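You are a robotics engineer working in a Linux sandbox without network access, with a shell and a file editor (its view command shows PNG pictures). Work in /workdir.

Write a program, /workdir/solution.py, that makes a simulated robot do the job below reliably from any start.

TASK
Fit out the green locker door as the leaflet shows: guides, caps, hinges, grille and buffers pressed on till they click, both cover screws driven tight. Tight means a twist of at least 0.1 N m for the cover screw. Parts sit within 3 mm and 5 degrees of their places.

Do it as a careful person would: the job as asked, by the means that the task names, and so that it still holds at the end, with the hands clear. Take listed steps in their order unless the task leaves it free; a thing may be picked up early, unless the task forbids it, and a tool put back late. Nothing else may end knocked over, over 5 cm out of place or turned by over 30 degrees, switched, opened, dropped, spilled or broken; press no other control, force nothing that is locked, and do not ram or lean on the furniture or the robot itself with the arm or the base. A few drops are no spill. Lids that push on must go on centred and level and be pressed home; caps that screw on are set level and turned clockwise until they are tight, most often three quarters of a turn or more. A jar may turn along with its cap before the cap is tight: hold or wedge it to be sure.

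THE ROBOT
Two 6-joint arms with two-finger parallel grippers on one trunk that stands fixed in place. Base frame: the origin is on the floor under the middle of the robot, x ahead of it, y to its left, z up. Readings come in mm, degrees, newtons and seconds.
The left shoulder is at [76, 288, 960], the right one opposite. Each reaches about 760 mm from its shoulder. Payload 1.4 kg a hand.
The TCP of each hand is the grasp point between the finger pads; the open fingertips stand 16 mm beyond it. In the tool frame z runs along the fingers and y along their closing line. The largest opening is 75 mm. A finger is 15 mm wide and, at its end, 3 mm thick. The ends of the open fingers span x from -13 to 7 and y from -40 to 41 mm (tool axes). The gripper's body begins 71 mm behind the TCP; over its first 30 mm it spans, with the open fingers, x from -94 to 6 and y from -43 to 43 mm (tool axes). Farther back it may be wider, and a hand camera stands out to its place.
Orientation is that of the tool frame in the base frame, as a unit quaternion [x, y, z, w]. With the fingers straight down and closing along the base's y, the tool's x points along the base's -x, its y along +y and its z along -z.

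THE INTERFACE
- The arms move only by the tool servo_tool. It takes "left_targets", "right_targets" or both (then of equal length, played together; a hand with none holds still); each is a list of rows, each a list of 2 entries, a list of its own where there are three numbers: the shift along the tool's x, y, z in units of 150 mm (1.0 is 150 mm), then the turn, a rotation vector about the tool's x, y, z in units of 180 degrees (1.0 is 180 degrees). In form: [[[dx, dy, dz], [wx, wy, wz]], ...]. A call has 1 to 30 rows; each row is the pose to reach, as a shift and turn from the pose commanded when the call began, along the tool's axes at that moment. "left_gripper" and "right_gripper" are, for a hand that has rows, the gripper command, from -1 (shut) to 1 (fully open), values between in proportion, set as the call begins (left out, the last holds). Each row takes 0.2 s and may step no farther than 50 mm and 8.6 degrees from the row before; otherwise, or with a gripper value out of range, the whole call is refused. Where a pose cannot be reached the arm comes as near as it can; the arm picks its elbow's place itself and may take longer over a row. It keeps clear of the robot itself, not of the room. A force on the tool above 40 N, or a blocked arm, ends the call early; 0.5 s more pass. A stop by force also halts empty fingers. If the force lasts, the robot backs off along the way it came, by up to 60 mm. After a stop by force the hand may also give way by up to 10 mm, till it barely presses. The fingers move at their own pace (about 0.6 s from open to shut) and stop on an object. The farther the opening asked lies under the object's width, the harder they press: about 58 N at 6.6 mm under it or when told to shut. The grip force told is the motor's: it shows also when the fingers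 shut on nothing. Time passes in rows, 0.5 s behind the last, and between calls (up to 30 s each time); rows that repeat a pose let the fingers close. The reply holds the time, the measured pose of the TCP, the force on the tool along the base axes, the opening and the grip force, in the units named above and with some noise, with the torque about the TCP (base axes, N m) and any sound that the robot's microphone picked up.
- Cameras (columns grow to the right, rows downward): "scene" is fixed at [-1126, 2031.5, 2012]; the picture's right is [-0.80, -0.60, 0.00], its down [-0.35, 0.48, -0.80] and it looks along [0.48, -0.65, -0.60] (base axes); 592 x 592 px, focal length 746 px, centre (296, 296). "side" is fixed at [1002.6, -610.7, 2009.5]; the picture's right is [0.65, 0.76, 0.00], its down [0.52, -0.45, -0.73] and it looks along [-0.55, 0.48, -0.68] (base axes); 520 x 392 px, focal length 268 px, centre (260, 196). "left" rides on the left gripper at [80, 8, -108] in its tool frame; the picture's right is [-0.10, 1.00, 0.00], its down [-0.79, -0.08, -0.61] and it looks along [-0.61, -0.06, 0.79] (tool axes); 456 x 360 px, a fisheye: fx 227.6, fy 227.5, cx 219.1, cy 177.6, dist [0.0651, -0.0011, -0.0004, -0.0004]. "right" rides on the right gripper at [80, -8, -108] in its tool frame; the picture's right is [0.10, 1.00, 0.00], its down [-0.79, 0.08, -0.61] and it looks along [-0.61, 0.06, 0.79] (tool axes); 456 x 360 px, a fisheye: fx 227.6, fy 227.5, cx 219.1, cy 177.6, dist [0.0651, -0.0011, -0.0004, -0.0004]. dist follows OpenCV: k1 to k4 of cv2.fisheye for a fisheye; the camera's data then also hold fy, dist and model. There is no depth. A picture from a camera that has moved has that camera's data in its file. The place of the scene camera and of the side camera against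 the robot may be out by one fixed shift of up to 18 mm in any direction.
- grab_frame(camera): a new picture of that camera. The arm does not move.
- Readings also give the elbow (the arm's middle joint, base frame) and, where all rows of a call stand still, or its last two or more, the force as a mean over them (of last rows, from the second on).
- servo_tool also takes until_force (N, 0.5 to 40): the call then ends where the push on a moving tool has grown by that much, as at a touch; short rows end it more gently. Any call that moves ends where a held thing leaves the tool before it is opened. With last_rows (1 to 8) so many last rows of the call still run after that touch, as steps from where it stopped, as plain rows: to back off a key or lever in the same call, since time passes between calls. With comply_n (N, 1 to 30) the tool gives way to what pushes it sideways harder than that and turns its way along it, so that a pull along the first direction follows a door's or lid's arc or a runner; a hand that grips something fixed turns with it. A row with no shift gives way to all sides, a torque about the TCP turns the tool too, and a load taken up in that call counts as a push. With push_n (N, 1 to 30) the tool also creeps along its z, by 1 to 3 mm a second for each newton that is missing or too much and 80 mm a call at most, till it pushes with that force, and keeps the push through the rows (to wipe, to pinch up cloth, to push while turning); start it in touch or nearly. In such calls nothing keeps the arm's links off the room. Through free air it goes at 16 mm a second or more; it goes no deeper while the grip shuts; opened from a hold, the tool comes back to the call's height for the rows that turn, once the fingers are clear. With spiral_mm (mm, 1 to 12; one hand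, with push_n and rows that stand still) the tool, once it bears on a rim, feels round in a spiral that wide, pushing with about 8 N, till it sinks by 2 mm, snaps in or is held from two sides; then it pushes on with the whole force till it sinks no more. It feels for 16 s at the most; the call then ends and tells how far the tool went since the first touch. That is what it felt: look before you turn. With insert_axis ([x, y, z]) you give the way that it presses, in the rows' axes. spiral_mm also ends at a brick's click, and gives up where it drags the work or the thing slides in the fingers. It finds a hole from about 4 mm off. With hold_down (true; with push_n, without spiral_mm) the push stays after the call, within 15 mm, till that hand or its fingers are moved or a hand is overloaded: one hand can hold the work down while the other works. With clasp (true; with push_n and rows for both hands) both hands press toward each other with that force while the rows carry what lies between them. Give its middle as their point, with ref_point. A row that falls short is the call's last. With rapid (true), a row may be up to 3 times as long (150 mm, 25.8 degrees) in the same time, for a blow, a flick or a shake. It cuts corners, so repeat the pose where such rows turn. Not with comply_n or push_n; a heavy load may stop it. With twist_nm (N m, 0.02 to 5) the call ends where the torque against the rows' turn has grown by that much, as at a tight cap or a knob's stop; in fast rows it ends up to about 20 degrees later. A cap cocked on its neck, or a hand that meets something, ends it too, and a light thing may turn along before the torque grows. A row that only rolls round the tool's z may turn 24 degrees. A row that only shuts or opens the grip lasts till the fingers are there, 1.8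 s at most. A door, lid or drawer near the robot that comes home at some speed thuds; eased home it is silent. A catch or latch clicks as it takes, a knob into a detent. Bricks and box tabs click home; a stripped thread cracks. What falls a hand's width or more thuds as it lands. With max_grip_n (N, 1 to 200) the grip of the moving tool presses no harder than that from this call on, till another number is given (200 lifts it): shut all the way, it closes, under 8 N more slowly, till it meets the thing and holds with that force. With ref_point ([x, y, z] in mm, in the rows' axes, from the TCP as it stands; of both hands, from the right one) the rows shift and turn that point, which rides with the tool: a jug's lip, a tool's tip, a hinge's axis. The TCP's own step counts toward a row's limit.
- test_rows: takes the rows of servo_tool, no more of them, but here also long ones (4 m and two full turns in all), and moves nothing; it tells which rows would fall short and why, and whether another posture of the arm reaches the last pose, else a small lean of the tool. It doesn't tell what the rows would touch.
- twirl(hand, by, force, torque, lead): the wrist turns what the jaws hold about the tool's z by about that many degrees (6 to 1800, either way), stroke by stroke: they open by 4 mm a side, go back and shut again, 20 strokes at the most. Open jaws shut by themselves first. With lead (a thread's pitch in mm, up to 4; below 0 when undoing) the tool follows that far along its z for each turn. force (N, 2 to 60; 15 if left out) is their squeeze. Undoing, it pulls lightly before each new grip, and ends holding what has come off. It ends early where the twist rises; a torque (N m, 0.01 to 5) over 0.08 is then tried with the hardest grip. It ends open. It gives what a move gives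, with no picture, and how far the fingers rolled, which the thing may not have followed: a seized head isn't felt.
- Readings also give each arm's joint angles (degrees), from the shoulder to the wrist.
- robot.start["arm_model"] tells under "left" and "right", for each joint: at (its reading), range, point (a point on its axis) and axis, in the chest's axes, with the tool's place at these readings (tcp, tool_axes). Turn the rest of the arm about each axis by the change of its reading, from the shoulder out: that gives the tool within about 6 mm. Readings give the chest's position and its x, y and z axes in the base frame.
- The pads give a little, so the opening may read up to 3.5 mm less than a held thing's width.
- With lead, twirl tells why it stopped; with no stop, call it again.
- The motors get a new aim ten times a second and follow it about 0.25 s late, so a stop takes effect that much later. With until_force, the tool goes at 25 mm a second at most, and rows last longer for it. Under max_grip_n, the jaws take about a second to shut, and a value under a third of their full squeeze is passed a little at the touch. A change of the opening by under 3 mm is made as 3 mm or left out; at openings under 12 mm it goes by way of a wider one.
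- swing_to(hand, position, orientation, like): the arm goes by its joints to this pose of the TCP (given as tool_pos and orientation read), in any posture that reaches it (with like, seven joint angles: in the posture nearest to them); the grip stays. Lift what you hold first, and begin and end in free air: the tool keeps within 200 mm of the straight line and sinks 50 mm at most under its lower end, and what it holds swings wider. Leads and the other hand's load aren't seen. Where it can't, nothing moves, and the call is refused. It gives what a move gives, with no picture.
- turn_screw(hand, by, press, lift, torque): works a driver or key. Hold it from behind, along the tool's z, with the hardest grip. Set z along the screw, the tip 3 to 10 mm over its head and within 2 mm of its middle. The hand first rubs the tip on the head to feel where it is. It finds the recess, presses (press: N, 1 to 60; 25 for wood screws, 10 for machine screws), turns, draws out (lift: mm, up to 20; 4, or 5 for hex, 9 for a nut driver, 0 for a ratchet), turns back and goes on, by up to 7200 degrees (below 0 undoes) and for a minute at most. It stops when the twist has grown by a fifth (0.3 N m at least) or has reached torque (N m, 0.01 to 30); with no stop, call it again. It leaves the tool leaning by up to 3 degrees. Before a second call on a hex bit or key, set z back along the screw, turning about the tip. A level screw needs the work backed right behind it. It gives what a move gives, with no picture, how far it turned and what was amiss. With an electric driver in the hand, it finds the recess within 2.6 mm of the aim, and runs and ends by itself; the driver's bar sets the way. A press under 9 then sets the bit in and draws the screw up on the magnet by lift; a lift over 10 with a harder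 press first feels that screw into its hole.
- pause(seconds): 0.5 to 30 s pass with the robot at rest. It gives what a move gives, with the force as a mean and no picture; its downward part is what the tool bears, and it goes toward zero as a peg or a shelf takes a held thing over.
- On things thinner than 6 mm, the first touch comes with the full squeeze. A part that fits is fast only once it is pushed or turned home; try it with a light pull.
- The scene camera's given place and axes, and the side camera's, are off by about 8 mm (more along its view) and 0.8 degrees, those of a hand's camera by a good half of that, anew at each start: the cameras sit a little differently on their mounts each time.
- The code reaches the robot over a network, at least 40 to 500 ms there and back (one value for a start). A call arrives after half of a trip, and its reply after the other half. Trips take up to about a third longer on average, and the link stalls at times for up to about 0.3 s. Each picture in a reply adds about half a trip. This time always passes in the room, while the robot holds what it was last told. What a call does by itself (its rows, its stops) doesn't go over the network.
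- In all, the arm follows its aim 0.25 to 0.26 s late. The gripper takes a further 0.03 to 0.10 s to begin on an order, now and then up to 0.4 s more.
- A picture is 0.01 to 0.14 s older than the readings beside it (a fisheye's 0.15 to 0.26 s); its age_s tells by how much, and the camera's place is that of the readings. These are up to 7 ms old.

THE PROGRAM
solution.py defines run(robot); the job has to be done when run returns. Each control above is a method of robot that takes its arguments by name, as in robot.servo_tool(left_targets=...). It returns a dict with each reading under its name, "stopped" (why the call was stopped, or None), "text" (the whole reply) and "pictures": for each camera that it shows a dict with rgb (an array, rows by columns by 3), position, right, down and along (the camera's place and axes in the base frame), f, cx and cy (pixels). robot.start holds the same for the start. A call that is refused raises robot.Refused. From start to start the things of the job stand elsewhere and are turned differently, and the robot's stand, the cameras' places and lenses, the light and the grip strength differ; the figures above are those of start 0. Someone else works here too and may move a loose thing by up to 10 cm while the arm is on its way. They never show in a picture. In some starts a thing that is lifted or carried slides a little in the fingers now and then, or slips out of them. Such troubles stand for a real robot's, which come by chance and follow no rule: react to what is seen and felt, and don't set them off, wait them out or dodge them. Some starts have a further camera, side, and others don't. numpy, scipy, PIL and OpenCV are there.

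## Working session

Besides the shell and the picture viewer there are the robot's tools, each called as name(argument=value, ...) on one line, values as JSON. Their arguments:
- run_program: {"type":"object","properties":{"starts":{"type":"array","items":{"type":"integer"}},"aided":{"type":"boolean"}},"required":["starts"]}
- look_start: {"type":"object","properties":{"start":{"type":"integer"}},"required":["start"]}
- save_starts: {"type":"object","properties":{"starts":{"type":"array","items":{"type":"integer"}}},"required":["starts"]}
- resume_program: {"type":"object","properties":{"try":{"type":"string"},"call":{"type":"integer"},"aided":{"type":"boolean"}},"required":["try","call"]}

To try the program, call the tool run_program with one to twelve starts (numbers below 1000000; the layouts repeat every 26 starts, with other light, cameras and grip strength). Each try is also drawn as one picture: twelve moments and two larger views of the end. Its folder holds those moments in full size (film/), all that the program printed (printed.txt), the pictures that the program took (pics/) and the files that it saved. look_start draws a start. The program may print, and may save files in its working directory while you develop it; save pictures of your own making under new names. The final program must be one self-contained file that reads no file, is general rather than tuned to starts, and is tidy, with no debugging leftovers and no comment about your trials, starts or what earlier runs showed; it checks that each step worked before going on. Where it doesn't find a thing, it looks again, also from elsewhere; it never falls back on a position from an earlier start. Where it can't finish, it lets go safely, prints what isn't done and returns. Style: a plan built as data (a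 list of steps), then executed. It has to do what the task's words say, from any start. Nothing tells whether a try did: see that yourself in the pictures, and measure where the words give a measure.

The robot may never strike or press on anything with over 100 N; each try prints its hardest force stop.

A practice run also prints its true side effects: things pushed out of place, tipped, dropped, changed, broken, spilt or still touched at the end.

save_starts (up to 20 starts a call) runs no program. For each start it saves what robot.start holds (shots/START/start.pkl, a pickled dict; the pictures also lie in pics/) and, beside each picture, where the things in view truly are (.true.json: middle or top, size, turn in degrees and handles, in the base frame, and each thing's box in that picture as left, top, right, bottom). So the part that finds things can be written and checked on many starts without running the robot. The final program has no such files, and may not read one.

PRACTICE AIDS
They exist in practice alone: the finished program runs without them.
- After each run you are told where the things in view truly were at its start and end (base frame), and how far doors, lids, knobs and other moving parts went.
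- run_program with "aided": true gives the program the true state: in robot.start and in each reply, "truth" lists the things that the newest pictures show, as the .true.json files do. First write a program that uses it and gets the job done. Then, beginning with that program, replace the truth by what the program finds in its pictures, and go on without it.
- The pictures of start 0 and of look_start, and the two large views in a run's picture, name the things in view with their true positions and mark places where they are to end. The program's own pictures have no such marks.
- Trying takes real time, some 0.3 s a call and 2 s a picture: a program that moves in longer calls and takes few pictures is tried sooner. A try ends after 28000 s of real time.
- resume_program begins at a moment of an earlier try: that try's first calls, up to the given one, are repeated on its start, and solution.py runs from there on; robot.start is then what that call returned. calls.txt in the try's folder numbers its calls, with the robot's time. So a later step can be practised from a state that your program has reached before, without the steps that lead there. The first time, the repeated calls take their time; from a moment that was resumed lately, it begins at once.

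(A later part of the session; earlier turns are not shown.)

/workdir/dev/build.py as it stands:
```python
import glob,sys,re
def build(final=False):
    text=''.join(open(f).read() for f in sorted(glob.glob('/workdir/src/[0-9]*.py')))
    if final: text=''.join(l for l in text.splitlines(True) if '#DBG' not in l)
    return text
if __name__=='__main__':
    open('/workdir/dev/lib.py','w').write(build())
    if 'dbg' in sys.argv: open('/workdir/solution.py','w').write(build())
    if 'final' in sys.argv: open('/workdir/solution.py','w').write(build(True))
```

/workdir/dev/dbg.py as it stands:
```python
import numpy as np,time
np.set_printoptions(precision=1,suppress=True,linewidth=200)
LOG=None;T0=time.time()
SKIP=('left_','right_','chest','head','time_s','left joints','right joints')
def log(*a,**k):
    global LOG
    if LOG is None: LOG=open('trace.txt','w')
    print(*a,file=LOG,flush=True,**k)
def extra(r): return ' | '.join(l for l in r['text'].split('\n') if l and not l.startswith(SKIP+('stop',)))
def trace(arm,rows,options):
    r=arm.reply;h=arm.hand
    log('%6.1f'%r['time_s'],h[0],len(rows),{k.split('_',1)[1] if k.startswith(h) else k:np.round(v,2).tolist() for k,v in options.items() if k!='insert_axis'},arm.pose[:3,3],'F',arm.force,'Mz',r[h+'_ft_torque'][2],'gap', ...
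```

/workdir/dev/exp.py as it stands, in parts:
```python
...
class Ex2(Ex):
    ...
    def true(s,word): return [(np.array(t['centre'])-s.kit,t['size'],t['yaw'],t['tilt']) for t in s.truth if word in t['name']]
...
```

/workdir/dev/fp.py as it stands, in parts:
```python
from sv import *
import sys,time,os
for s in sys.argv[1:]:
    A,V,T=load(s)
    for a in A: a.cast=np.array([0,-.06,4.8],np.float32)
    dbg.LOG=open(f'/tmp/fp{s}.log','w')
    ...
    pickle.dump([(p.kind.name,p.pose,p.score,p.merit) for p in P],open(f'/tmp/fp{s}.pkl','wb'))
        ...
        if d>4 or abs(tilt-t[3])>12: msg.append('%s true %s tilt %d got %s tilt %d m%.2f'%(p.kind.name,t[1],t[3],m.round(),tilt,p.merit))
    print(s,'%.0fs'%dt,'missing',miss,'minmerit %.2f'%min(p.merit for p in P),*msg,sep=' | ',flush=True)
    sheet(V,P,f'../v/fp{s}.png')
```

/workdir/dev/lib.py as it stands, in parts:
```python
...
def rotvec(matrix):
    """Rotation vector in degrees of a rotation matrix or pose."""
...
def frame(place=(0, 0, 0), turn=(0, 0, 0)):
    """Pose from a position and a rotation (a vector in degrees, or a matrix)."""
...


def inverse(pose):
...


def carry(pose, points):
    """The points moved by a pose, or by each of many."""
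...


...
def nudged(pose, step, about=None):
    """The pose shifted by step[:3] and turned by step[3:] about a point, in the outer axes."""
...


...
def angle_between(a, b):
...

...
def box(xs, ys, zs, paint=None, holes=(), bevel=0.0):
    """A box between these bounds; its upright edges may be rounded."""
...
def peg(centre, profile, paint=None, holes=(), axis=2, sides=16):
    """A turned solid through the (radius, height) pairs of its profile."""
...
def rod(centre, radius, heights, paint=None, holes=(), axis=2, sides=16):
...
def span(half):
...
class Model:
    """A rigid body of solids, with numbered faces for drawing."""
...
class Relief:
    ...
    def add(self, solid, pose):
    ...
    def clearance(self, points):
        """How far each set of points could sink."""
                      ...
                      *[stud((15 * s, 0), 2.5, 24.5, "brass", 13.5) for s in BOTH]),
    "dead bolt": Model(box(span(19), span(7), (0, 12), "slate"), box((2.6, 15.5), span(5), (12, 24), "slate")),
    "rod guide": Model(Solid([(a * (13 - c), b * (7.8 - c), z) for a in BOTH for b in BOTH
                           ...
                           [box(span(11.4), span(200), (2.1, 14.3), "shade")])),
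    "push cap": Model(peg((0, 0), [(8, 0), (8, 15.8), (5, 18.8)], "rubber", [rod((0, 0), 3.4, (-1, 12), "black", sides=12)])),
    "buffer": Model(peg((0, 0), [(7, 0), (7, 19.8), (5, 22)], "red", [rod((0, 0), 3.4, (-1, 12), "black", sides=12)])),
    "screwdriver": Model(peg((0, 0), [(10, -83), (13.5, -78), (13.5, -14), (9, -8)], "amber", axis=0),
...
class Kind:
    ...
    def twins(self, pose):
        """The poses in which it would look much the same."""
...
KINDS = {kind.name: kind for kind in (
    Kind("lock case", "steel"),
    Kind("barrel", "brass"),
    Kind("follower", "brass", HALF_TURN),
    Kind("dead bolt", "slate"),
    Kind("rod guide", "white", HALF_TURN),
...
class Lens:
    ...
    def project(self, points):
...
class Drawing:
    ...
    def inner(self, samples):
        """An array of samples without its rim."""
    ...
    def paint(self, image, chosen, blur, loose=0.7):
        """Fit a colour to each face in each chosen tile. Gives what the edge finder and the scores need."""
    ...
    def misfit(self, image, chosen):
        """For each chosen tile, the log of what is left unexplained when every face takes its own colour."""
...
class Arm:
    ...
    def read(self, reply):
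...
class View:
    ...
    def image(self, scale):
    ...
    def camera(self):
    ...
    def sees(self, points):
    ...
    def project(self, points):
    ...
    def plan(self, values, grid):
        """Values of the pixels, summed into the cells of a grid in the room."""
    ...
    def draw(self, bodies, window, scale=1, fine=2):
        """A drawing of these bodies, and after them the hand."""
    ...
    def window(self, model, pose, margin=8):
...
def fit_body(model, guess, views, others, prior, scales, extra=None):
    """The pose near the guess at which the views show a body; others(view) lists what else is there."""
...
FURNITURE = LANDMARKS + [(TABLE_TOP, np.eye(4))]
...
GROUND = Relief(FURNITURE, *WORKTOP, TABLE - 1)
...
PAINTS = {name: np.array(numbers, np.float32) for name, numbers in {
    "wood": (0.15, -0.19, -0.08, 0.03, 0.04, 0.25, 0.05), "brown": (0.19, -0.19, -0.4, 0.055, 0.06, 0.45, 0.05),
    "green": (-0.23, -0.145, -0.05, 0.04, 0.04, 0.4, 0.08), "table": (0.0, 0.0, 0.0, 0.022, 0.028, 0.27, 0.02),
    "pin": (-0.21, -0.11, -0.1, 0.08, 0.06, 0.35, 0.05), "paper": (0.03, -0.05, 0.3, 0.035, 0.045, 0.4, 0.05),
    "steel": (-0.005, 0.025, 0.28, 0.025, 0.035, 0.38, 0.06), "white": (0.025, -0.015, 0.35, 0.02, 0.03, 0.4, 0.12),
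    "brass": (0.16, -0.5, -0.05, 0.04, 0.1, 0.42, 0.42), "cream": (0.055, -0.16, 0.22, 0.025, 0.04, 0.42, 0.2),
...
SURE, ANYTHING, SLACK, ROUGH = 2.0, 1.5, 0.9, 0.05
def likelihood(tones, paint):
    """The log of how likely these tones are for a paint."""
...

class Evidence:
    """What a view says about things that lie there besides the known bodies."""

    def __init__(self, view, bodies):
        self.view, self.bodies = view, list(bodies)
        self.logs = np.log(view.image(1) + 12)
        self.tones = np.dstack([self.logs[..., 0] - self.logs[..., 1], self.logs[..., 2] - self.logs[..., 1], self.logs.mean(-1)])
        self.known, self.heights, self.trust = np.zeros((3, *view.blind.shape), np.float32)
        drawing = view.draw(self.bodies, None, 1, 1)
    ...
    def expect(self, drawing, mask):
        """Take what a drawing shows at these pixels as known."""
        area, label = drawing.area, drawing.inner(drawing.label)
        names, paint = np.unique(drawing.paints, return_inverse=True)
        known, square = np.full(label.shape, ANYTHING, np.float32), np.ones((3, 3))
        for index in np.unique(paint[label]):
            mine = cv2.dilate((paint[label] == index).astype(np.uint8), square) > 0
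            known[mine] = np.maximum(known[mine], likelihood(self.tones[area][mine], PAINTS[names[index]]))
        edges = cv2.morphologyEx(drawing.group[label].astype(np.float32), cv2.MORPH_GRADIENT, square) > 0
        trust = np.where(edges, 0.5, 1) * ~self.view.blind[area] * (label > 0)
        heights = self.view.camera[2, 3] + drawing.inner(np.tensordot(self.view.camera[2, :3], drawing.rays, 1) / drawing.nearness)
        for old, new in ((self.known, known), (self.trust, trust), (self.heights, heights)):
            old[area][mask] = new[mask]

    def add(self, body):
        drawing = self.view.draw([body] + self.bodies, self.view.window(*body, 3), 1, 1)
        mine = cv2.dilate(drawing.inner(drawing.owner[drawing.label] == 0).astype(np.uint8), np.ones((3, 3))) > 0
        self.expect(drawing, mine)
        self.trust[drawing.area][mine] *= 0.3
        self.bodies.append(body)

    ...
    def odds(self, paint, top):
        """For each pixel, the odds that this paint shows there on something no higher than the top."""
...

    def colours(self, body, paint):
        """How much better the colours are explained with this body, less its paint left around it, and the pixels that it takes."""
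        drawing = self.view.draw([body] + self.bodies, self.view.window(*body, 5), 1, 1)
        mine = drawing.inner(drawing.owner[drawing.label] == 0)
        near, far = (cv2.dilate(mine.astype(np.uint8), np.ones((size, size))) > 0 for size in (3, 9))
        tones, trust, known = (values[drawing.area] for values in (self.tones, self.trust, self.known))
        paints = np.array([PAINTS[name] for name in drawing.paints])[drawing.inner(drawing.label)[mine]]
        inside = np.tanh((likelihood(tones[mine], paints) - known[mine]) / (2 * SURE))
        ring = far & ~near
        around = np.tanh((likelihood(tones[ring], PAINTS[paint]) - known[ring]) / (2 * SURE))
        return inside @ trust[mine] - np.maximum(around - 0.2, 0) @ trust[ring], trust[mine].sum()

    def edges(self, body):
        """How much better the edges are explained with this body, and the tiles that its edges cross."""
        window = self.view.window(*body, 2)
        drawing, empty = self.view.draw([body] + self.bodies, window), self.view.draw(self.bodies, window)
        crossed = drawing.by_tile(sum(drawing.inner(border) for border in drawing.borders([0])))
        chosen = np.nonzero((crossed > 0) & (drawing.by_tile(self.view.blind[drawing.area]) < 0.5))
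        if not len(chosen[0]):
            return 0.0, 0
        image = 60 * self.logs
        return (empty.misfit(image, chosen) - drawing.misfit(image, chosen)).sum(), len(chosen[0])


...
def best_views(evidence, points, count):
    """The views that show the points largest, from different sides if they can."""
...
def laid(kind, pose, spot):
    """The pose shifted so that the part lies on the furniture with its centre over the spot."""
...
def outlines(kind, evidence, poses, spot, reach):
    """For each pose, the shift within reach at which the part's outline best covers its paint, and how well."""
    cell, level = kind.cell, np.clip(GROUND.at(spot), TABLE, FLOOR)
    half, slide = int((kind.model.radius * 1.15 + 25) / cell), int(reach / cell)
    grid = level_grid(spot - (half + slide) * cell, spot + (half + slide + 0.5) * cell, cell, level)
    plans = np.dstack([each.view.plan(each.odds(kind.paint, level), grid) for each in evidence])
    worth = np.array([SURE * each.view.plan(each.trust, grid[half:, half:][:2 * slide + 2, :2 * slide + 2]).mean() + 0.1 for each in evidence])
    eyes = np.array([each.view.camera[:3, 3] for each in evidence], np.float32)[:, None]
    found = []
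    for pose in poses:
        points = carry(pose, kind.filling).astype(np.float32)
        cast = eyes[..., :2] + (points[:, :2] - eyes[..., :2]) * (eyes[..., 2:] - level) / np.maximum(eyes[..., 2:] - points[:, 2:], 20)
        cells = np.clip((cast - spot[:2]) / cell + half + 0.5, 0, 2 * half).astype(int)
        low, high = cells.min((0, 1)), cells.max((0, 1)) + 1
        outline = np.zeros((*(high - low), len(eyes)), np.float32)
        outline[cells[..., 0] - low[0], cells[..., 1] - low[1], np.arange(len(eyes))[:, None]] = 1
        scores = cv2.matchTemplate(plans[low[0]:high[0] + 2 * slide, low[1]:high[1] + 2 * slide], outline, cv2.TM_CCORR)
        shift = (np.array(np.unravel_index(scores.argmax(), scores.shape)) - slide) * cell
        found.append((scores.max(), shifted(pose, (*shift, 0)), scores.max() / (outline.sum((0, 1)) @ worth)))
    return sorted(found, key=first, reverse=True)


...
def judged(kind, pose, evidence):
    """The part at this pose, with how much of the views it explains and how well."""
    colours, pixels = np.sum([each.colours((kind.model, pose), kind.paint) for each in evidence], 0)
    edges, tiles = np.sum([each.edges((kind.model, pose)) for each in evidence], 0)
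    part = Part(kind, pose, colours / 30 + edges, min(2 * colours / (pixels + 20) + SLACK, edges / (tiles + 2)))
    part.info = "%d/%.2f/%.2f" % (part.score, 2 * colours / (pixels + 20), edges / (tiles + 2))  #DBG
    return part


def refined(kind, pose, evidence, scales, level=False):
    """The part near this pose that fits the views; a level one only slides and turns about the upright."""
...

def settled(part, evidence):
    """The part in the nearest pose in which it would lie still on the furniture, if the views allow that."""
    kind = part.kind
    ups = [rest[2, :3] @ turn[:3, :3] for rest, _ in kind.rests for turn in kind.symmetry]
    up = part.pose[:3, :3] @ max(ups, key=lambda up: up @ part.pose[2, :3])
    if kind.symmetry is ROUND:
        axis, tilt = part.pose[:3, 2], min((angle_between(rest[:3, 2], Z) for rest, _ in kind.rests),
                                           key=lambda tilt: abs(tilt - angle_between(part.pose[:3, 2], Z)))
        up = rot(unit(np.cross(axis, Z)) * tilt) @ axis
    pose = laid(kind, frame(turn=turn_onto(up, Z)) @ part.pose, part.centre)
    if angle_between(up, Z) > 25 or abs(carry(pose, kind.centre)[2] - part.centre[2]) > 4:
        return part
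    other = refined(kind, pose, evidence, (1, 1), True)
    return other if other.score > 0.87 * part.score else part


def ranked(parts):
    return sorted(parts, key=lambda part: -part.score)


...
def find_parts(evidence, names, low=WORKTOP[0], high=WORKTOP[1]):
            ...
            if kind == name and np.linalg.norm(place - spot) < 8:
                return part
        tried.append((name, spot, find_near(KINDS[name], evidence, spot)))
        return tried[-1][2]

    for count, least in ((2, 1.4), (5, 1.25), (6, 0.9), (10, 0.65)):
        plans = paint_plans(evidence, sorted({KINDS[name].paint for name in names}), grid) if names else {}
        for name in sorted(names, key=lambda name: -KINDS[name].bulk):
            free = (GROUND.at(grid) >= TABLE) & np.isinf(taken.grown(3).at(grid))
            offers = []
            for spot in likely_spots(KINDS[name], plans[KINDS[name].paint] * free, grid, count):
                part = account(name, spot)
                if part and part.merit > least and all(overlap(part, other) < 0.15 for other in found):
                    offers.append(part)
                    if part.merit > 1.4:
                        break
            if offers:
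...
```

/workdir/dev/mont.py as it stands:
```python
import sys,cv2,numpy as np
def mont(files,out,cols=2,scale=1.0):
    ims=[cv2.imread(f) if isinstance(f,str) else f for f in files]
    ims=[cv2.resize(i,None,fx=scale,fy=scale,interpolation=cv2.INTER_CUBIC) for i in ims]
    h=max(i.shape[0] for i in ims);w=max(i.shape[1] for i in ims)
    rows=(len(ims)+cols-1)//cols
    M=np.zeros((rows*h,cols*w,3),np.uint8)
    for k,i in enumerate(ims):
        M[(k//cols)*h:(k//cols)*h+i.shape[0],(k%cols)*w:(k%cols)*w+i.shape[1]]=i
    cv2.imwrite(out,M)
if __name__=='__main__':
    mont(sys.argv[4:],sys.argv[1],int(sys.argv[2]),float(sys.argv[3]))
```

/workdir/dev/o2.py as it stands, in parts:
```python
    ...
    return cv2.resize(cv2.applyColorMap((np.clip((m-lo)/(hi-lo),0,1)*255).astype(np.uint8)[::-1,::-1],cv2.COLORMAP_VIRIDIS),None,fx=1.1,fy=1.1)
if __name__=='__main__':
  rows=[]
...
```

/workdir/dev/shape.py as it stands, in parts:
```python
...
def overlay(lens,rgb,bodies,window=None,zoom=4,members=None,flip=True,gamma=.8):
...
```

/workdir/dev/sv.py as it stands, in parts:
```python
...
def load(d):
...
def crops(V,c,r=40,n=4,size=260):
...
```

```bash
cd /workdir/dev; cat > o4.py <<'E'
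from sv import *
rows=[]
for s,c,r in (('29',(93,-330,10),50),('29',(-186,-364,14),100),('48',(133,-300,9),20),('46',(134,-202,9),20)):
    A,V,T=load(s);rows.append(np.hstack(crops(V,np.array(c,float),r,5,190)))
    print([t for t in T if np.linalg.norm(t[1]-c)<40])
cv2.imwrite('../v/o.png',np.vstack(rows))
E
python o4.py
```

```text
[('clip-on hinge', array([  93., -330.,   13.]), 108.0, 0)]
[('green lock cover', array([-184., -365.,   10.]), 89.0, 13)]
[('push cap', array([ 133., -300.,    9.]), 39.0, 0)]
[('push cap', array([ 134., -202.,    9.]), 174.0, 0)]
```

View /workdir/v/o.png

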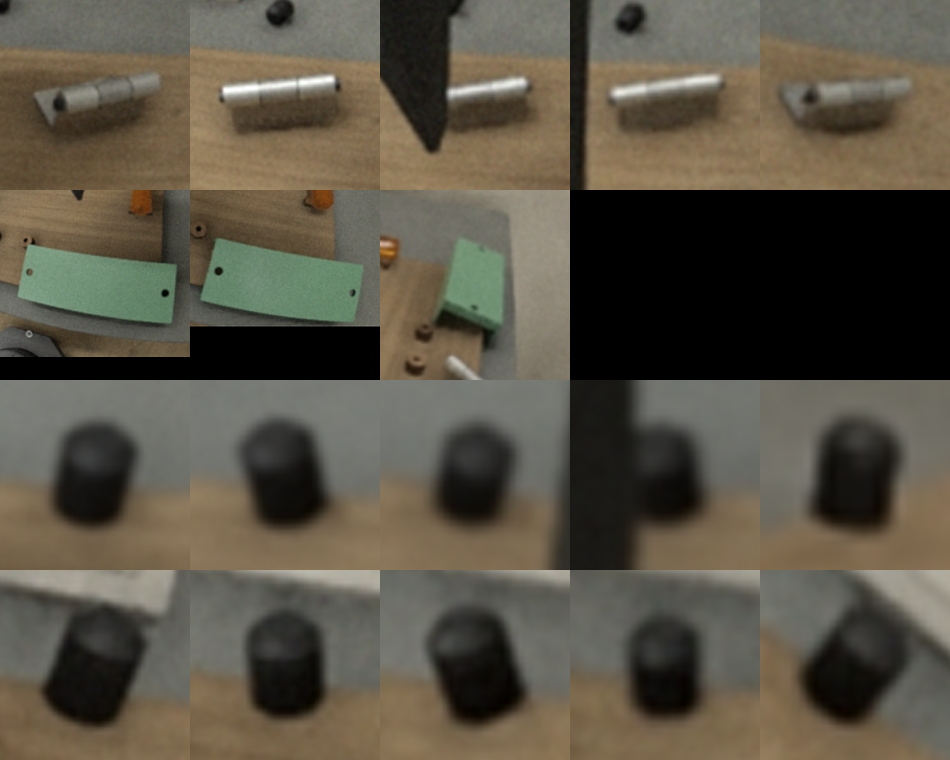

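```bash
cd /workdir/dev; cat > o5.py <<'E'
from o2 import *
from mont import mont
A,V,T=load('29');E=[Evidence(v,FURNITURE) for v in V];k=KINDS['lock cover']
P=[p for n,p,_,_ in pickle.load(open('/tmp/fp29.pkl','rb')) if n=='lock cover'][0]
Q=frame((-184,-365,10),rot(-13*Y)@P[:3,:3])@frame(-k.model.middle)
ev=best_views(E,np.array([[-184,-365,20.]]),4);ims=[]
for pose in (P,Q):
    part=refined(k,pose,ev,(2,2,1,1));print(part.info,carry(part.pose,k.model.middle),angle_between(part.pose[:3,2],Z),judged(k,pose,ev).info)
    for e in ev[:3]:
        v=e.view;eye=inverse(v.camera);c=v.project(part.centre);h=110*228/np.linalg.norm(v.camera[:3,3]-part.centre)
        ims.append(cv2.resize(overlay(v.lens,v.image(1),[(m,eye@t) for m,t in [part.body]+FURNITURE],(c-h,c+h),2,[0,2,3],gamma=1),(320,320)))
for s in '26 27 29 47 48 33 46 36 45 41 38 63'.split():
    A,V,T=load(s)
    for t in T:
        if ('cap' in t[0] or 'buff' in t[0]) and t[3]>120: print(s,t);ims.append(cv2.resize(np.vstack([np.hstack(c) for c in np.reshape(crops(V,t[1],18,4,160),(2,2,160,160,3))]),(320,320)))
mont(ims,'../v/o.png',3,1)
E
python o5.py
```

```text
780/1.68/1.61 [-185.2 -364.2   10.5] 7.169124366692562 755/1.57/1.44
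790/1.69/1.66 [-183.8 -364.1    9.9] 12.603110488291616 771/1.70/1.55
```

View /workdir/v/o.png

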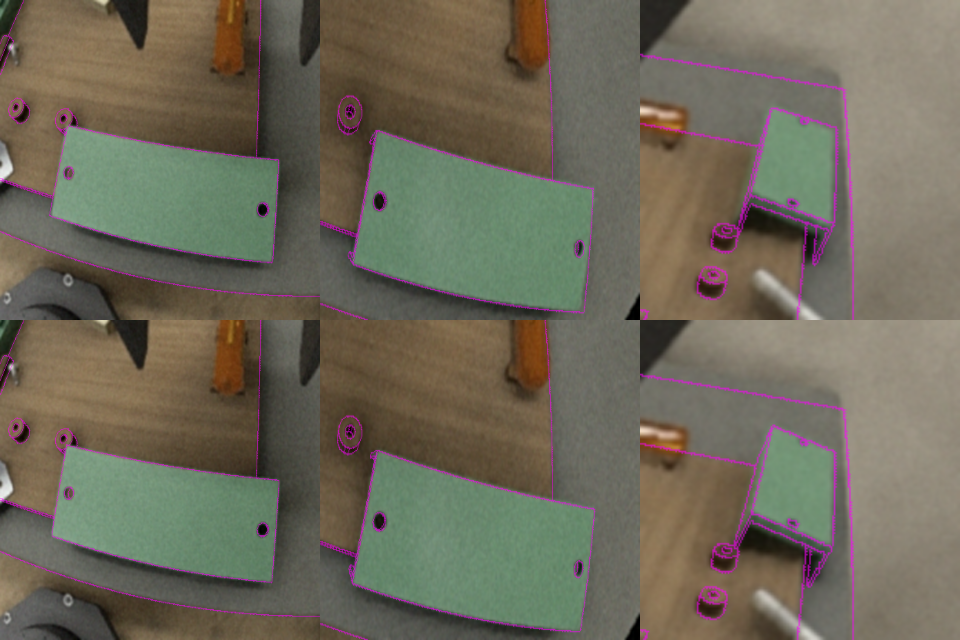

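```bash
cd /workdir; grep "^    push cap" /tmp/fp48.log /tmp/fp46.log /tmp/fp33.log /tmp/fp63.log | cut -c1-150; grep "^    buffer" /tmp/fp48.log /tmp/fp46.log /tmp/fp33.log| cut -c1-150; python - <<'E'
import glob,json,collections
for s in range(26):
    U={}
    for f in glob.glob(f'shots/{s}/pics/*.true.json'):
        d=json.load(open(f));d=d if isinstance(d,list) else d.get('things',d)
        for t in d: U[t['name'],tuple(round(x) for x in t['centre'])]=t['tilt']
    print(s,len(U),[(k[0].split()[-1],v) for k,v in U.items() if v>30 and 'guide' not in k[0] and not ('screw' in k[0] and 70<v<85)])
E
```

```text
/tmp/fp48.log:    push cap [109. 255.   8.] True 59/0.89/1.10 t90 60/0.90/1.12 t99 57/0.95/1.08 t67 53/0.86/1.12 t149
/tmp/fp48.log:    push cap [  68. -253.    9.] True 111/0.77/2.49 t0 110/0.77/2.35 t3 98/0.74/2.18 t179 97/0.74/2.09 t179
/tmp/fp48.log:    push cap [ 132. -300.    9.] True 78/0.40/2.02 t179 80/0.44/2.02 t173 78/0.48/2.19 t1 60/0.37/1.55 t91
/tmp/fp46.log:    push cap [ 54. 268.   8.] True 62/0.60/1.09 t90 65/0.60/1.17 t110 59/0.75/1.12 t68 58/0.60/1.01 t120
/tmp/fp46.log:    push cap [ 195. -299.   -4.] True 80/0.82/2.48 t89 80/0.83/2.48 t88 73/0.75/2.20 t87 73/0.74/2.20 t86
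/tmp/fp46.log:    push cap [ 54. 268.   8.] True 62/0.60/1.09 t90 65/0.60/1.17 t110 59/0.75/1.10 t16 59/0.75/1.12 t68
/tmp/fp46.log:    push cap [ 54. 268.   8.] True 62/0.60/1.09 t90 65/0.60/1.17 t110 59/0.75/1.12 t68 58/0.60/1.01 t120
/tmp/fp46.log:    push cap [ 54. 268.   8.] True 62/0.60/1.09 t90 65/0.60/1.17 t110 59/0.75/1.10 t16 59/0.75/1.12 t68
/tmp/fp46.log:    push cap [ 133. -202.    9.] True 72/0.60/1.67 t179 71/0.67/1.68 t177 69/0.65/1.87 t3 69/0.66/1.87 t3
/tmp/fp33.log:    push cap [  42. -201.    9.] True 114/0.90/1.93 t0 116/0.89/1.94 t1 110/0.88/1.71 t178 109/0.88/1.72 t178
/tmp/fp33.log:    push cap [119. 307.  10.] True 46/0.89/0.97 t134 48/0.85/1.06 t136 47/0.77/1.01 t118 45/0.81/1.09 t37
/tmp/fp33.log:    push cap [ 111. -279.    9.] True 63/0.70/1.93 t0 66/0.71/1.83 t1 65/0.71/1.71 t178 60/0.71/1.84 t178
/tmp/fp63.log:    push cap [118. 275.  10.] True 57/0.83/1.24 t134 64/0.90/1.47 t134 60/0.70/1.40 t113 58/0.89/1.44 t32
/tmp/fp63.log:    push cap [  89. -277.    9.] True 84/0.91/2.40 t0 84/0.88/2.42 t1 82/0.87/2.14 t177 80/0.89/2.14 t178
/tmp/fp63.log:    push cap [118. 275.  10.] True 57/0.83/1.24 t134 64/0.90/1.47 t134 60/0.67/1.42 t114 58/0.89/1.44 t32
/tmp/fp63.log:    push cap [ 139. -301.    9.] True 51/0.67/1.86 t0 50/0.66/1.85 t0 49/0.68/1.66 t177 48/0.67/1.50 t172
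/tmp/fp48.log:    buffer [  26. -221.    7.] True 104/0.92/1.80 t89 104/0.93/1.88 t90 99/0.85/1.81 t84 99/0.86/1.79 t83
/tmp/fp48.log:    buffer [ 179. -215.   -5.] True 64/0.26/2.26 t90 64/0.27/2.26 t90 62/0.34/2.24 t87 62/0.37/2.23 t87
/tmp/fp48.log:    buffer [ 179. -215.   -5.] True 64/0.26/2.26 t90 64/0.27/2.26 t90 62/0.34/2.24 t87 62/0.37/2.23 t87
/tmp/fp46.log:    buffer [  20. -253.    7.] True 89/0.73/1.55 t90 91/0.74/1.71 t91 89/0.76/1.57 t88 86/0.78/1.53 t85
/tmp/fp46.log:    buffer [ 161. -101.   -5.] True 60/0.52/1.57 t89 61/0.53/1.59 t89 58/0.46/1.51 t87 57/0.44/1.49 t93
/tmp/fp33.log:    buffer [ 122. -209.    7.] True 66/0.64/1.81 t89 67/0.66/1.82 t90 66/0.61/1.70 t83 62/0.61/1.64 t84
/tmp/fp33.log:    buffer [ 138. -103.    7.] True 47/0.63/1.31 t89 48/0.63/1.35 t84 48/0.58/1.22 t91 27/-0.02/0.86 t119
/tmp/fp33.log:    buffer [ 135. -103.    7.] True 48/0.69/1.22 t90 50/0.68/1.27 t90 50/0.73/1.33 t86 50/0.72/1.32 t85
0 16 [('cap', 89), ('buffer', 90)]
1 16 [('buffer', 90), ('buffer', 90)]
2 16 [('buffer', 90), ('buffer', 90)]
3 16 [('buffer', 90), ('cap', 88), ('buffer', 90)]
4 16 [('buffer', 90), ('buffer', 90)]
5 16 [('buffer', 90), ('buffer', 90)]
6 16 [('buffer', 90), ('buffer', 90)]
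7 16 [('buffer', 90), ('buffer', 90)]
8 16 [('buffer', 90), ('buffer', 90)]
9 16 [('bolt', 94), ('buffer', 90), ('buffer', 90)]
10 16 [('buffer', 90), ('buffer', 90)]
11 16 [('buffer', 90), ('buffer', 90)]
12 16 [('buffer', 90), ('buffer', 90)]
13 16 [('buffer', 90)]
14 16 [('buffer', 90), ('buffer', 90)]
15 16 [('buffer', 90)]
16 16 [('bolt', 90), ('buffer', 90), ('buffer', 140)]
17 16 [('cap', 88), ('buffer', 90), ('buffer', 90)]
18 16 []
19 16 []
20 16 [('barrel', 90), ('cap', 90), ('buffer', 90)]
21 16 [('bolt', 36), ('buffer', 90), ('screw', 180)]
22 16 [('buffer', 90), ('buffer', 90)]
23 16 [('buffer', 90), ('cap', 88), ('buffer', 90)]
24 16 [('buffer', 90), ('buffer', 180)]
25 16 [('buffer', 90), ('buffer', 90)]
```

```bash
cd /workdir/dev; grep -h "^    dead bolt" /tmp/fp{48,46,33,63,26,41,36,29}.log | cut -c1-150 | sort | uniq | awk '{print}' | head -24; cat > o6.py <<'E'
from sv import *
from mont import mont
import sys
ims=[]
for s in sys.argv[2:]:
    A,V,T=load(s)
    for n,p,_,m in pickle.load(open(f'/tmp/fp{s}.pkl','rb')):
        if n!=sys.argv[1]: continue
        k=KINDS[n];c=carry(p,k.centre);print(s,c.round(),rotvec(p).round(),[(t[2],t[3]) for t in T if np.linalg.norm(t[1]-c)<12])
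        W=sorted([v for v in V if v.sees(c[None])[0]],key=lambda v:np.linalg.norm(v.camera[:3,3]-c))[:3]
        for v in W:
            eye=inverse(v.camera);u=v.project(c);h=k.model.radius*1.3*228/np.linalg.norm(v.camera[:3,3]-c)
            for mem in ([],[0]):
                ims.append(cv2.resize(overlay(v.lens,v.image(1),[(mm,eye@t) for mm,t in [(k.model,p)]+FURNITURE],(u-h,u+h),4,mem,gamma=.6),(160,160)))
mont(ims,'../v/o.png',6,1)
E
python o6.py "dead bolt" 63 48 46 33 26 41
```

```text
63 [130. 276.   8.] [   0.    0. -180.] [(-91.0, 0)]
48 [118. 258.   8.] [  -0.   -0. -167.] [(-78.0, 0)]
46 [ 66. 266.   8.] [-0. -0. -5.] [(84.0, 0)]
33 [131. 308.   6.] [  -4.   -1. -170.] [(-79.0, 0)]
26 [ 23. 247.   6.] [  5.   2. 160.] [(-110.0, 0)]
41 [ 65. 275.   7.] [  2.  -4. -37.] [(53.0, 0)]
```

View /workdir/v/o.png

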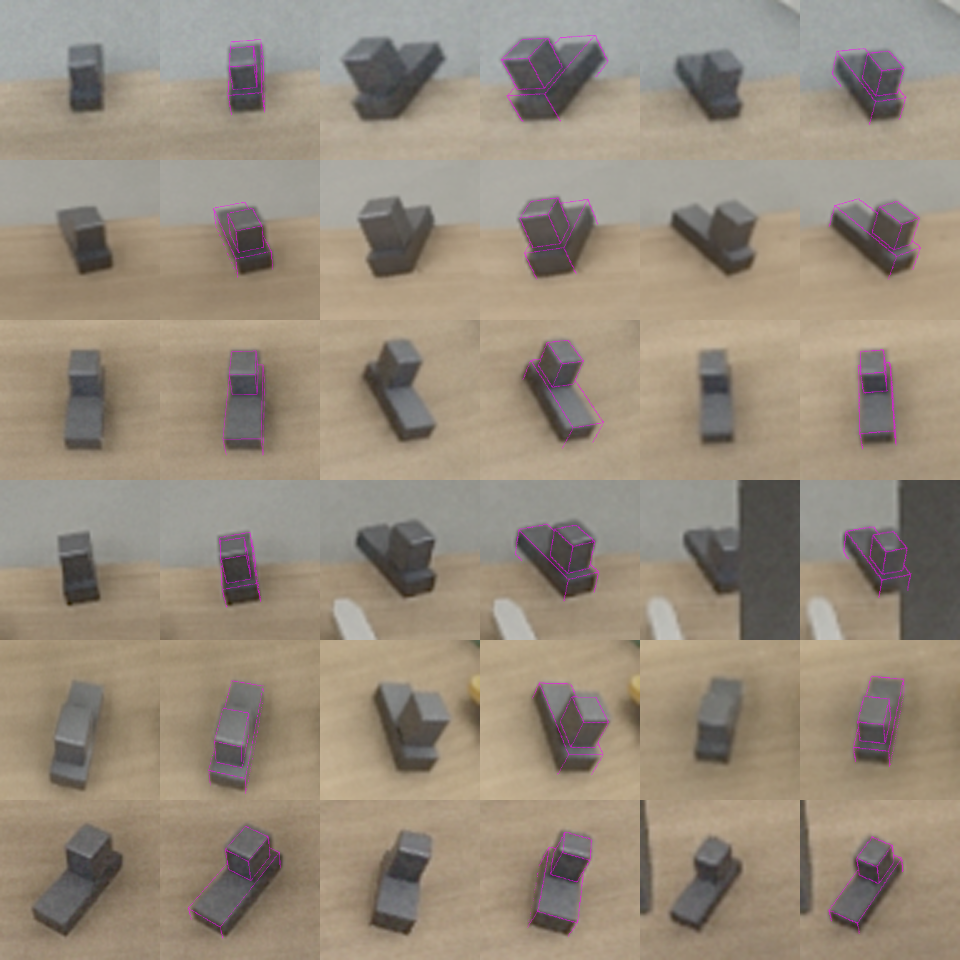

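```bash
cd /workdir/dev; cat > sf.py <<'E'
from sv import *
import sys,os
class Light(Evidence):
    def __init__(s,view,bodies): s.view,s.bodies=view,bodies;s.logs=np.log(view.image(1)+12)
def cases(name,surveys,n=4,least=0):
    C=[]
    for s in surveys:
        A,V,T=load(s);P=pickle.load(open(f'/tmp/fp{s}.pkl','rb'))
        for i,(nm,p,_,m) in enumerate(P):
            if nm!=name or m<least: continue
            c=carry(p,KINDS[nm].centre);oth=FURNITURE+[(KINDS[q[0]].model,q[1]) for j,q in enumerate(P) if j!=i and np.linalg.norm(q[1][:3,3]-c)<120]
            W=sorted([v for v in V if v.sees(c+np.array([X,-X,Y,-Y,Z])*10).all()],key=lambda v:np.linalg.norm(v.camera[:3,3]-c))[:n]
            if len(W)>=2: C.append([p,[Light(v,oth) for v in W]])
    return C
def score(model,C):
    tot=0
    for p,E in C:
        for e in E:
            w=e.w if hasattr(e,'w') else None
            if w is None: w=e.w=e.view.window(model,p,5)
            d=e.view.draw([(model,p)]+e.bodies,w,1,3);ch=np.nonzero(np.ones(d.tiles[::-1]))
            tot-=d.misfit(60*e.logs,ch).sum()
    return tot
def fit(make,x,C,rounds=5,step=.6):
    x=np.array(x,float)
    for r in range(rounds):
        m=make(*x)
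        for c in C:
            c[0]=fit_body(m,c[0],[e.view for e in c[1]],lambda v:c[1][0].bodies,np.array([5,5,3,5,5,8.]),(2,1,1) if r==0 else (1,))[0]
        for i in range(len(x)):
            f=[score(make(*(x+np.eye(len(x))[i]*d)),C) for d in(-step,0,step)];cv=f[0]+f[2]-2*f[1]
            x[i]+=np.clip(-step*(f[2]-f[0])/2/cv*1.3,-1.2,1.2) if cv<0 else np.sign(f[2]-f[0])*step
        print(r,np.round(x,2).tolist(),round(score(make(*x),C),1),'z',np.round([carry(c[0],make(*x).corners)[:,2].min() for c in C],1).tolist(),flush=True)
    return x
S='26 27 29 47 48 33 46 36 45 41 38 63'.split()
if __name__=='__main__':
    np.set_printoptions(precision=2)
    if sys.argv[1]=='bolt':
        fit(lambda l,w,h,a,b,c,t:Model(box(span(l),span(w),(0,h),'slate'),box((a,b),span(c),(h,t),'slate')),[19,7,8,3,15,6,21],cases('dead bolt',S),8)
    if sys.argv[1]=='buffer':
        fit(lambda r,h,r2,t,r3,f:Model(peg((0,0),[(r-f,0),(r,abs(f)+.01),(r,h),(r2,t)],'red',[rod((0,0),r3,(-1,12),'black',sides=12)])),[7,19.8,5,22,3.4,.3],cases('buffer',S[:8]),5)
    if sys.argv[1]=='cap':
        C=cases('push cap',S[:8])
        for c in C:
            if c[0][2,2]<-.9: c[0]=KINDS['push cap'].twins(c[0])[0]
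        fit(lambda r,h,r1,h1,r2,t:Model(peg((0,0),[(r,0),(r,h),(r1,h1),(r2,t)],'rubber',[rod((0,0),3.4,(-1,12),'black',sides=12)])),[8,15.3,6,17.5,3,19],C,5)
E
export OMP_NUM_THREADS=1 OPENBLAS_NUM_THREADS=1; (timeout 550 python sf.py bolt > /tmp/a.out 2>&1 &) ; timeout 280 python sf.py buffer > /tmp/b.out 2>&1;timeout 280 python sf.py cap > /tmp/c.out 2>&1; cat /tmp/a.out /tmp/b.out /tmp/c.out
```

```text
0 [18.82, 6.9, 7.48, 1.8, 15.14, 5.69, 22.02] -4322.7 z [0.3, 0.3, 0.8, -8.8, 0.9, 0.1, 1.1, 0.9, 0.0, 0.7, -0.6, 0.8]
1 [18.84, 6.95, 7.39, 1.66, 14.95, 5.71, 21.84] -4262.9 z [1.0, 1.0, 1.0, -9.9, 1.4, 1.0, 1.3, 1.2, 0.5, 1.0, 0.6, 1.3]
2 [18.89, 6.96, 7.38, 1.49, 14.81, 5.73, 21.72] -4255.1 z [1.2, 1.2, 1.4, -10.3, 1.4, 1.1, 1.3, 1.6, 0.6, 1.0, 0.9, 1.4]
3 [18.87, 7.01, 7.28, 1.44, 14.72, 5.73, 21.68] -4258.0 z [1.3, 1.4, 1.4, -10.2, 1.5, 1.1, 1.3, 1.6, 0.6, 0.9, 1.3, 1.4]
4 [18.89, 6.98, 7.24, 1.37, 14.66, 5.75, 21.63] -4255.3 z [1.3, 1.5, 1.4, -10.3, 1.5, 1.3, 1.5, 1.6, 0.7, 1.0, 1.3, 1.4]
5 [18.91, 6.99, 7.21, 1.34, 14.62, 5.75, 21.58] -4256.7 z [1.3, 1.6, 1.4, -10.2, 1.6, 1.0, 1.4, 1.8, 0.7, 0.9, 1.4, 1.4]
6 [18.92, 7.0, 7.19, 1.33, 14.61, 5.75, 21.53] -4260.1 z [1.4, 1.6, 1.4, -10.1, 1.6, 1.4, 1.4, 1.8, 0.8, 1.0, 1.3, 1.5]
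7 [18.92, 7.0, 7.17, 1.32, 14.6, 5.75, 21.53] -4260.4 z [1.4, 1.6, 1.6, -10.3, 1.6, 1.0, 1.3, 1.8, 0.9, 1.0, 1.5, 1.5]
0 [7.08, 18.6, 3.8, 21.74, 4.6, 1.33] -3624.0 z [-0.4, -12.6, -0.8, -0.8, -0.7, -0.6, -0.5, -0.5, -0.6, -12.5, -0.8, -0.5, -1.0, -12.4, -0.7, -1.7]
1 [7.32, 19.04, 4.78, 21.76, 4.0, 1.67] -3603.2 z [-0.5, -12.2, -0.8, -1.0, -0.9, -0.6, -0.4, -0.8, -0.8, -12.7, -0.5, -1.0, -1.4, -12.6, -0.7, -1.5]
2 [7.4, 18.83, 4.49, 21.81, 3.78, 1.85] -3599.1 z [-0.6, -12.6, -1.2, -1.4, -1.1, -0.8, -0.7, -1.0, -1.1, -12.9, -1.0, -1.2, -1.5, -12.8, -1.0, -1.6]
3 [7.47, 17.63, 4.61, 21.84, 2.58, 1.89] -3602.6 z [-0.6, -12.6, -1.1, -1.2, -1.0, -0.7, -0.7, -1.0, -1.1, -13.0, -0.9, -1.5, -1.9, -12.9, -1.0, -1.7]
4 [7.59, 18.81, 4.47, 21.83, 3.18, 1.96] -3600.0 z [-0.7, -12.5, -1.3, -1.8, -1.1, -0.9, -1.0, -1.3, -1.3, -13.1, -1.1, -1.5, -2.1, -12.9, -1.1, -1.9]
0 [7.62, 14.66, 5.61, 18.05, 2.4, 18.73] -3422.5 z [-12.9, -12.3, 0.2, -12.0, -12.2, 0.9, 0.2, 0.6, 0.4, 0.6, 0.6, 0.9, -11.9, 0.3, 0.3, -0.1]
1 [7.74, 14.72, 4.94, 18.12, 1.8, 19.93] -3414.1 z [-12.8, -12.3, 0.5, -12.1, -12.2, 0.9, 0.3, 0.6, 0.6, 0.6, 0.8, 0.7, -12.0, 0.5, 0.3, -0.3]
2 [7.82, 14.63, 4.7, 17.99, 1.3, 19.69] -3404.9 z [-12.9, -12.3, 0.3, -12.4, -12.3, 0.8, 0.6, 0.9, 0.7, 0.8, 0.9, 1.1, -12.1, 0.6, 0.7, 0.1]
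3 [7.86, 14.44, 4.76, 17.75, 0.91, 19.73] -3407.8 z [-13.0, -12.4, 0.2, -12.5, -12.5, 1.0, 0.8, 1.0, 0.7, 1.1, 1.2, 1.4, -12.3, 0.7, 0.9, 0.3]
4 [7.88, 14.3, 4.88, 17.56, 1.51, 19.59] -3412.7 z [-13.1, -12.4, 0.2, -12.6, -12.5, 1.1, 1.0, 1.3, 0.9, 1.0, 1.1, 1.3, -12.4, 0.6, 1.1, 0.5]
```

```bash
cd /workdir/dev; python o6.py "buffer" 63 48 46 
```

```text
63 [ 136. -269.    7.] [ 53. -73.  -5.] [(41.0, 90)]
63 [ 132. -217.    7.] [ 15. -96. -67.] [(16.0, 90)]
48 [  26. -221.    7.] [ 61. -66.   6.] [(137.0, 90)]
48 [ 179. -215.   -5.] [ 63.  98. 115.] [(138.0, 90)]
46 [  20. -253.    7.] [ -94.  -76. -120.] [(-46.0, 90)]
46 [ 161. -101.   -5.] [-24. -99. -81.] [(14.0, 90)]
```

View /workdir/v/o.png

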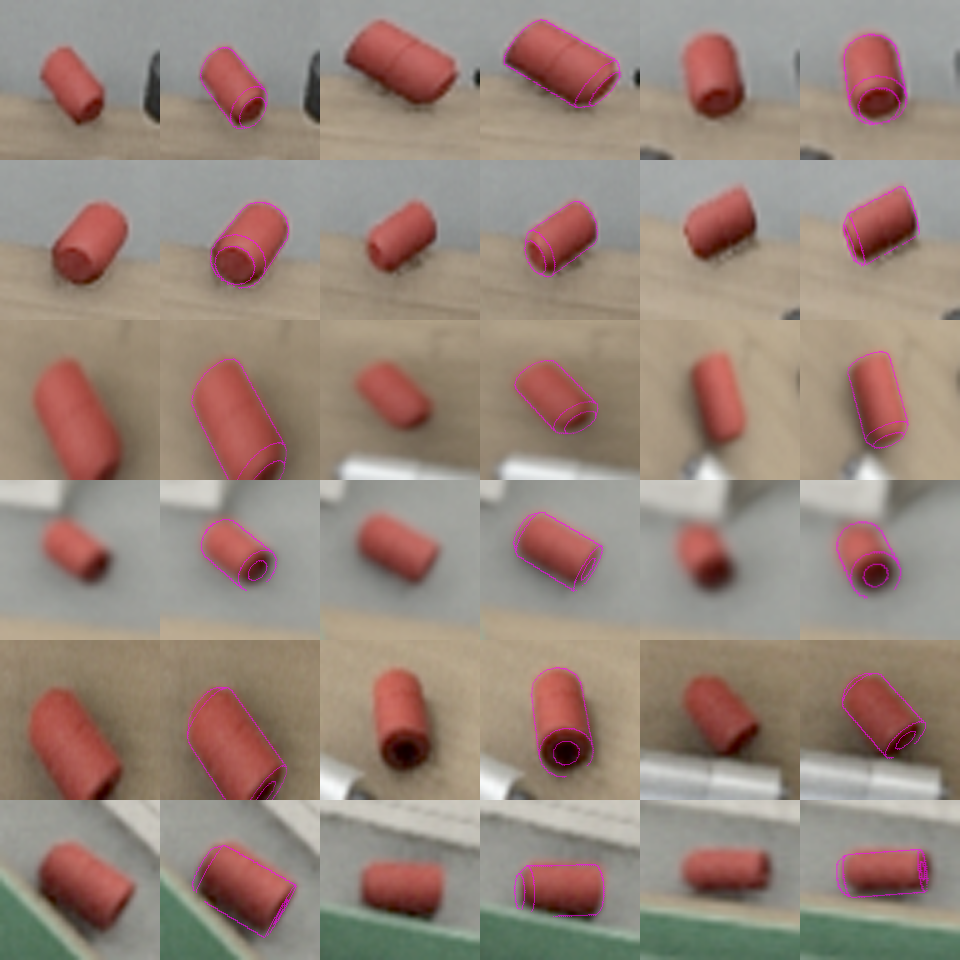

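```bash
cd /workdir; python - <<'E'
import glob,json
U={}
for f in glob.glob('shots/*/pics/*.true.json'):
    d=json.load(open(f));d=d if isinstance(d,list) else d.get('things',d)
    for t in d:
        if t['tilt']<2: U.setdefault(t['name'],set()).add((tuple(t.get('size',())),round(t['centre'][2])-752))
for k,v in U.items(): print(k,sorted(v)[:4])
E
python - <<'E'
p='/workdir/src/20_models.py';s=open(p).read()
s=s.replace('''Model(box(span(19), span(7), (0, 12), "slate"), box((2.6, 15.5), span(5), (12, 24), "slate"))''','''Model(box(span(19), span(7), (0, 8), "slate"), box((-14.7, -1.4), span(5.8), (8, 22.5), "slate"))''')
s=s.replace('''[(8, 0), (8, 15.8), (5, 18.8)]''','''[(7.9, 0), (7.9, 15), (5, 18), (1.5, 19.3)]''')
s=s.replace('''[(7, 0), (7, 19.8), (5, 22)]''','''[(6.3, 0), (7, 0.8), (7, 19.2), (4.7, 22)]''')
open(p,'w').write(s)
p='/workdir/src/64_finding.py';s=open(p).read()
a=s.index('    def colours(self');b=s.index('    def edges(self')
s=s[:a]+'''    def colours(self, body, paint):
        """How much better the colours are explained with this body, the pixels that it takes, and how dark its holes are."""
        drawing = self.view.draw([body] + self.bodies, self.view.window(*body, 5), 1, 1)
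        label = drawing.inner(drawing.label)
        mine = drawing.owner[label] == 0
        tones, trust, known = (values[drawing.area] for values in (self.tones, self.trust, self.known))
        inside = np.tanh((likelihood(tones[mine], np.array([PAINTS[name] for name in drawing.paints])[label[mine]]) - known[mine]) / (2 * SURE))
        ring = widened(mine, 9) & ~widened(mine, 3)
        around = np.tanh((likelihood(tones[ring], PAINTS[paint]) - known[ring]) / (2 * SURE))
        pits = mine & (np.array(drawing.paints) == "black")[label] & (trust > 0)
        rims = mine & widened(pits, 5) & ~pits
        depth = np.tanh((tones[rims, 2].mean() - tones[pits, 2].mean() - 0.17) / 0.15) if rims.any() else 0
        return inside @ trust[mine] - np.maximum(around - 0.2, 0) @ trust[ring], trust[mine].sum(), depth * min(pits.sum(), 40) ** 0.5

'''+s[b:]
s=s.replace('''class Evidence:''','''def widened(mask, size):
    return cv2.dilate(mask.astype(np.uint8), np.ones((size, size))) > 0


class Evidence:''')
s=s.replace("cv2.dilate((paint[label] == index).astype(np.uint8), square) > 0","widened(paint[label] == index, 3)")
s=s.replace("cv2.dilate(drawing.inner(drawing.owner[drawing.label] == 0).astype(np.uint8), np.ones((3, 3))) > 0","widened(drawing.inner(drawing.owner[drawing.label] == 0), 3)")
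s=s.replace("colours, pixels = np.sum(","colours, pixels, holes = np.sum(").replace("colours / 30 + edges,","colours / 30 + edges + holes,")
s=s.replace('''    plans = np.dstack([each.view.plan(each.odds(kind.paint, level), grid) for each in evidence])
''','''    plans = np.dstack([each.view.plan(each.odds(kind.paint, level), grid) for each in evidence])
    plans = np.maximum(plans, plans / 2).astype(np.float32)
''')
a=s.index('def settled');b=s.index('def ranked')
s=s[:a]+'''def rested(kind, pose):
    """The pose to which a part would sink and tip on the furniture."""
    leans = np.mgrid[-4:5, -4:5, 0:1].reshape(3, -1).T
    centre = carry(pose, kind.centre)
    for step in (4, 0.9, 0.2):
        turns = Rotation.from_rotvec(leans * step, degrees=True).as_matrix()
        sinks = GROUND.clearance((carry(pose, kind.filling) - centre) @ turns.swapaxes(1, 2) + centre)
        pose = nudged(pose, np.r_[0, 0, 0, leans[np.argmax(sinks - 1e-4 * np.abs(leans).sum(1))] * step], centre)
    return laid(kind, pose, centre)


def settled(part, evidence):
    """The part in the nearest pose in which it would lie still on the furniture, if the views allow that."""
    other = part
    for _ in range(2):
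        other = refined(part.kind, rested(part.kind, other.pose), evidence, (1,), True)
    return other if other.score > 0.87 * part.score else part


'''+s[b:]
s=s.replace('''            free = (GROUND''','''            if count < 6 and KINDS[name].model.radius < 13 and len(names) > names.count(name):
                continue
            free = (GROUND''')
open(p,'w').write(s)
E
cd dev; python build.py; python -c "
from lib import *
for k in KINDS.values(): print(k.name,round(k.model.radius,1),len(k.filling),[(int(angle_between(r[:3,2],Z)),int(s)) for r,s in k.rests])"
sed -i "s/print(s,'%.0fs'%dt,'missing',miss,/print(s,'%.0fs'%dt,'missing',miss,'loose',[p.kind.name for p in P if not p.level],/" fp.py
export OMP_NUM_THREADS=1 OPENBLAS_NUM_THREADS=1; (python fp.py 26 29 41 48 27 47 > /tmp/a.out 2>&1 &) ; timeout 560 python fp.py 33 46 36 63 45 38 > /tmp/b.out 2>&1; cat /tmp/a.out /tmp/b.out
```

```text
lock case [((100.0, 50.0, 10.0), 5)]
latch follower [((15.0, 42.0, 28.0), 2), ((15.0, 42.0, 28.0), 14)]
profile barrel [((26.0, 15.0, 26.0), 1), ((26.0, 15.0, 26.0), 13)]
dead bolt [((14.0, 38.0, 24.0), 12)]
flat latch rod [((185.0, 14.0, 4.0), 14)]
door stiffener [((308.0, 40.0, 16.0), 8)]
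push cap [((16.0, 16.0, 19.0), 9)]
clip-on hinge [((58.0, 31.0, 26.0), 1), ((58.0, 31.0, 26.0), 13)]
green lock cover [((153.0, 56.0, 33.0), 16)]
rod guide [((16.0, 26.0, 26.0), 1), ((16.0, 26.0, 26.0), 13)]
door buffer [((14.0, 14.0, 22.0), -1), ((14.0, 14.0, 22.0), 11)]
lock case 56.1 7892 [(0, 79), (179, 78), (89, 10), (89, 10), (89, 5), (89, 5)]
barrel 19.8 10244 [(89, 30), (89, 30), (0, 26), (89, 15), (89, 7), (176, 4)]
follower 26.2 6383 [(0, 32), (179, 14), (98, 5), (37, 5), (89, 3), (121, 0), (46, -2), (46, -2)]
dead bolt 23.2 7860 [(0, 41), (144, 25), (106, 16), (179, 5), (94, 3), (94, 3), (89, 0)]
rod guide 19.8 8976 [(89, 52), (89, 30), (0, 30), (179, 28), (45, 0)]
latch rod 92.7 1008 [(0, 71), (89, 18), (89, 1), (89, 0)]
lock cover 83.1 4780 [(179, 75), (0, 47), (89, 14), (89, 5)]
cover screw 11.8 1063 [(179, 34), (79, 11), (0, 9), (134, 0)]
grille 44.3 11432 [(0, 66), (179, 64), (89, 23), (89, 11)]
hinge 35.4 13064 [(75, 48), (133, 46), (0, 23), (79, 9), (79, 9), (157, 3)]
stiffener 155.5 6328 [(0, 77), (179, 48), (117, 14), (89, 0)]
push cap 14.7 2964 [(0, 41), (89, 11), (179, 8), (133, 6)]
buffer 14.7 3078 [(0, 28), (179, 23), (89, 11)]
screwdriver 85.6 3196 [(0, 90)]
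leaflet 266.4 49400 [(0, 90)]
26 | 52s | missing | [] | loose | ['screwdriver'] | minmerit 0.82
29 | 65s | missing | [] | loose | ['screwdriver', 'cover screw'] | minmerit 1.13
41 | 90s | missing | [] | loose | ['barrel', 'screwdriver'] | minmerit 1.03
48 | 75s | missing | [] | loose | ['dead bolt', 'screwdriver'] | minmerit 1.08 | latch rod true [  5. 395.  14.] tilt 0 got [ -3. 394.  14.] tilt 0 m1.62
27 | 63s | missing | [] | loose | ['dead bolt', 'push cap', 'screwdriver'] | minmerit 0.93
33 | 61s | missing | [] | loose | ['barrel', 'push cap', 'push cap', 'screwdriver'] | minmerit 1.06
46 | 59s | missing | [] | loose | ['push cap', 'screwdriver'] | minmerit 0.98
36 | 58s | missing | [] | loose | ['dead bolt', 'push cap'] | minmerit 0.87
63 | 99s | missing | ['cover screw'] | loose | ['screwdriver'] | minmerit 0.70 | cover screw true [-123. -416.    4.] tilt 77 got [  99. -364.    4.] tilt 79 m0.70
45 | 64s | missing | [] | loose | ['screwdriver'] | minmerit 0.82
38 | 74s | missing | [] | loose | ['follower', 'push cap', 'screwdriver'] | minmerit 0.81
```

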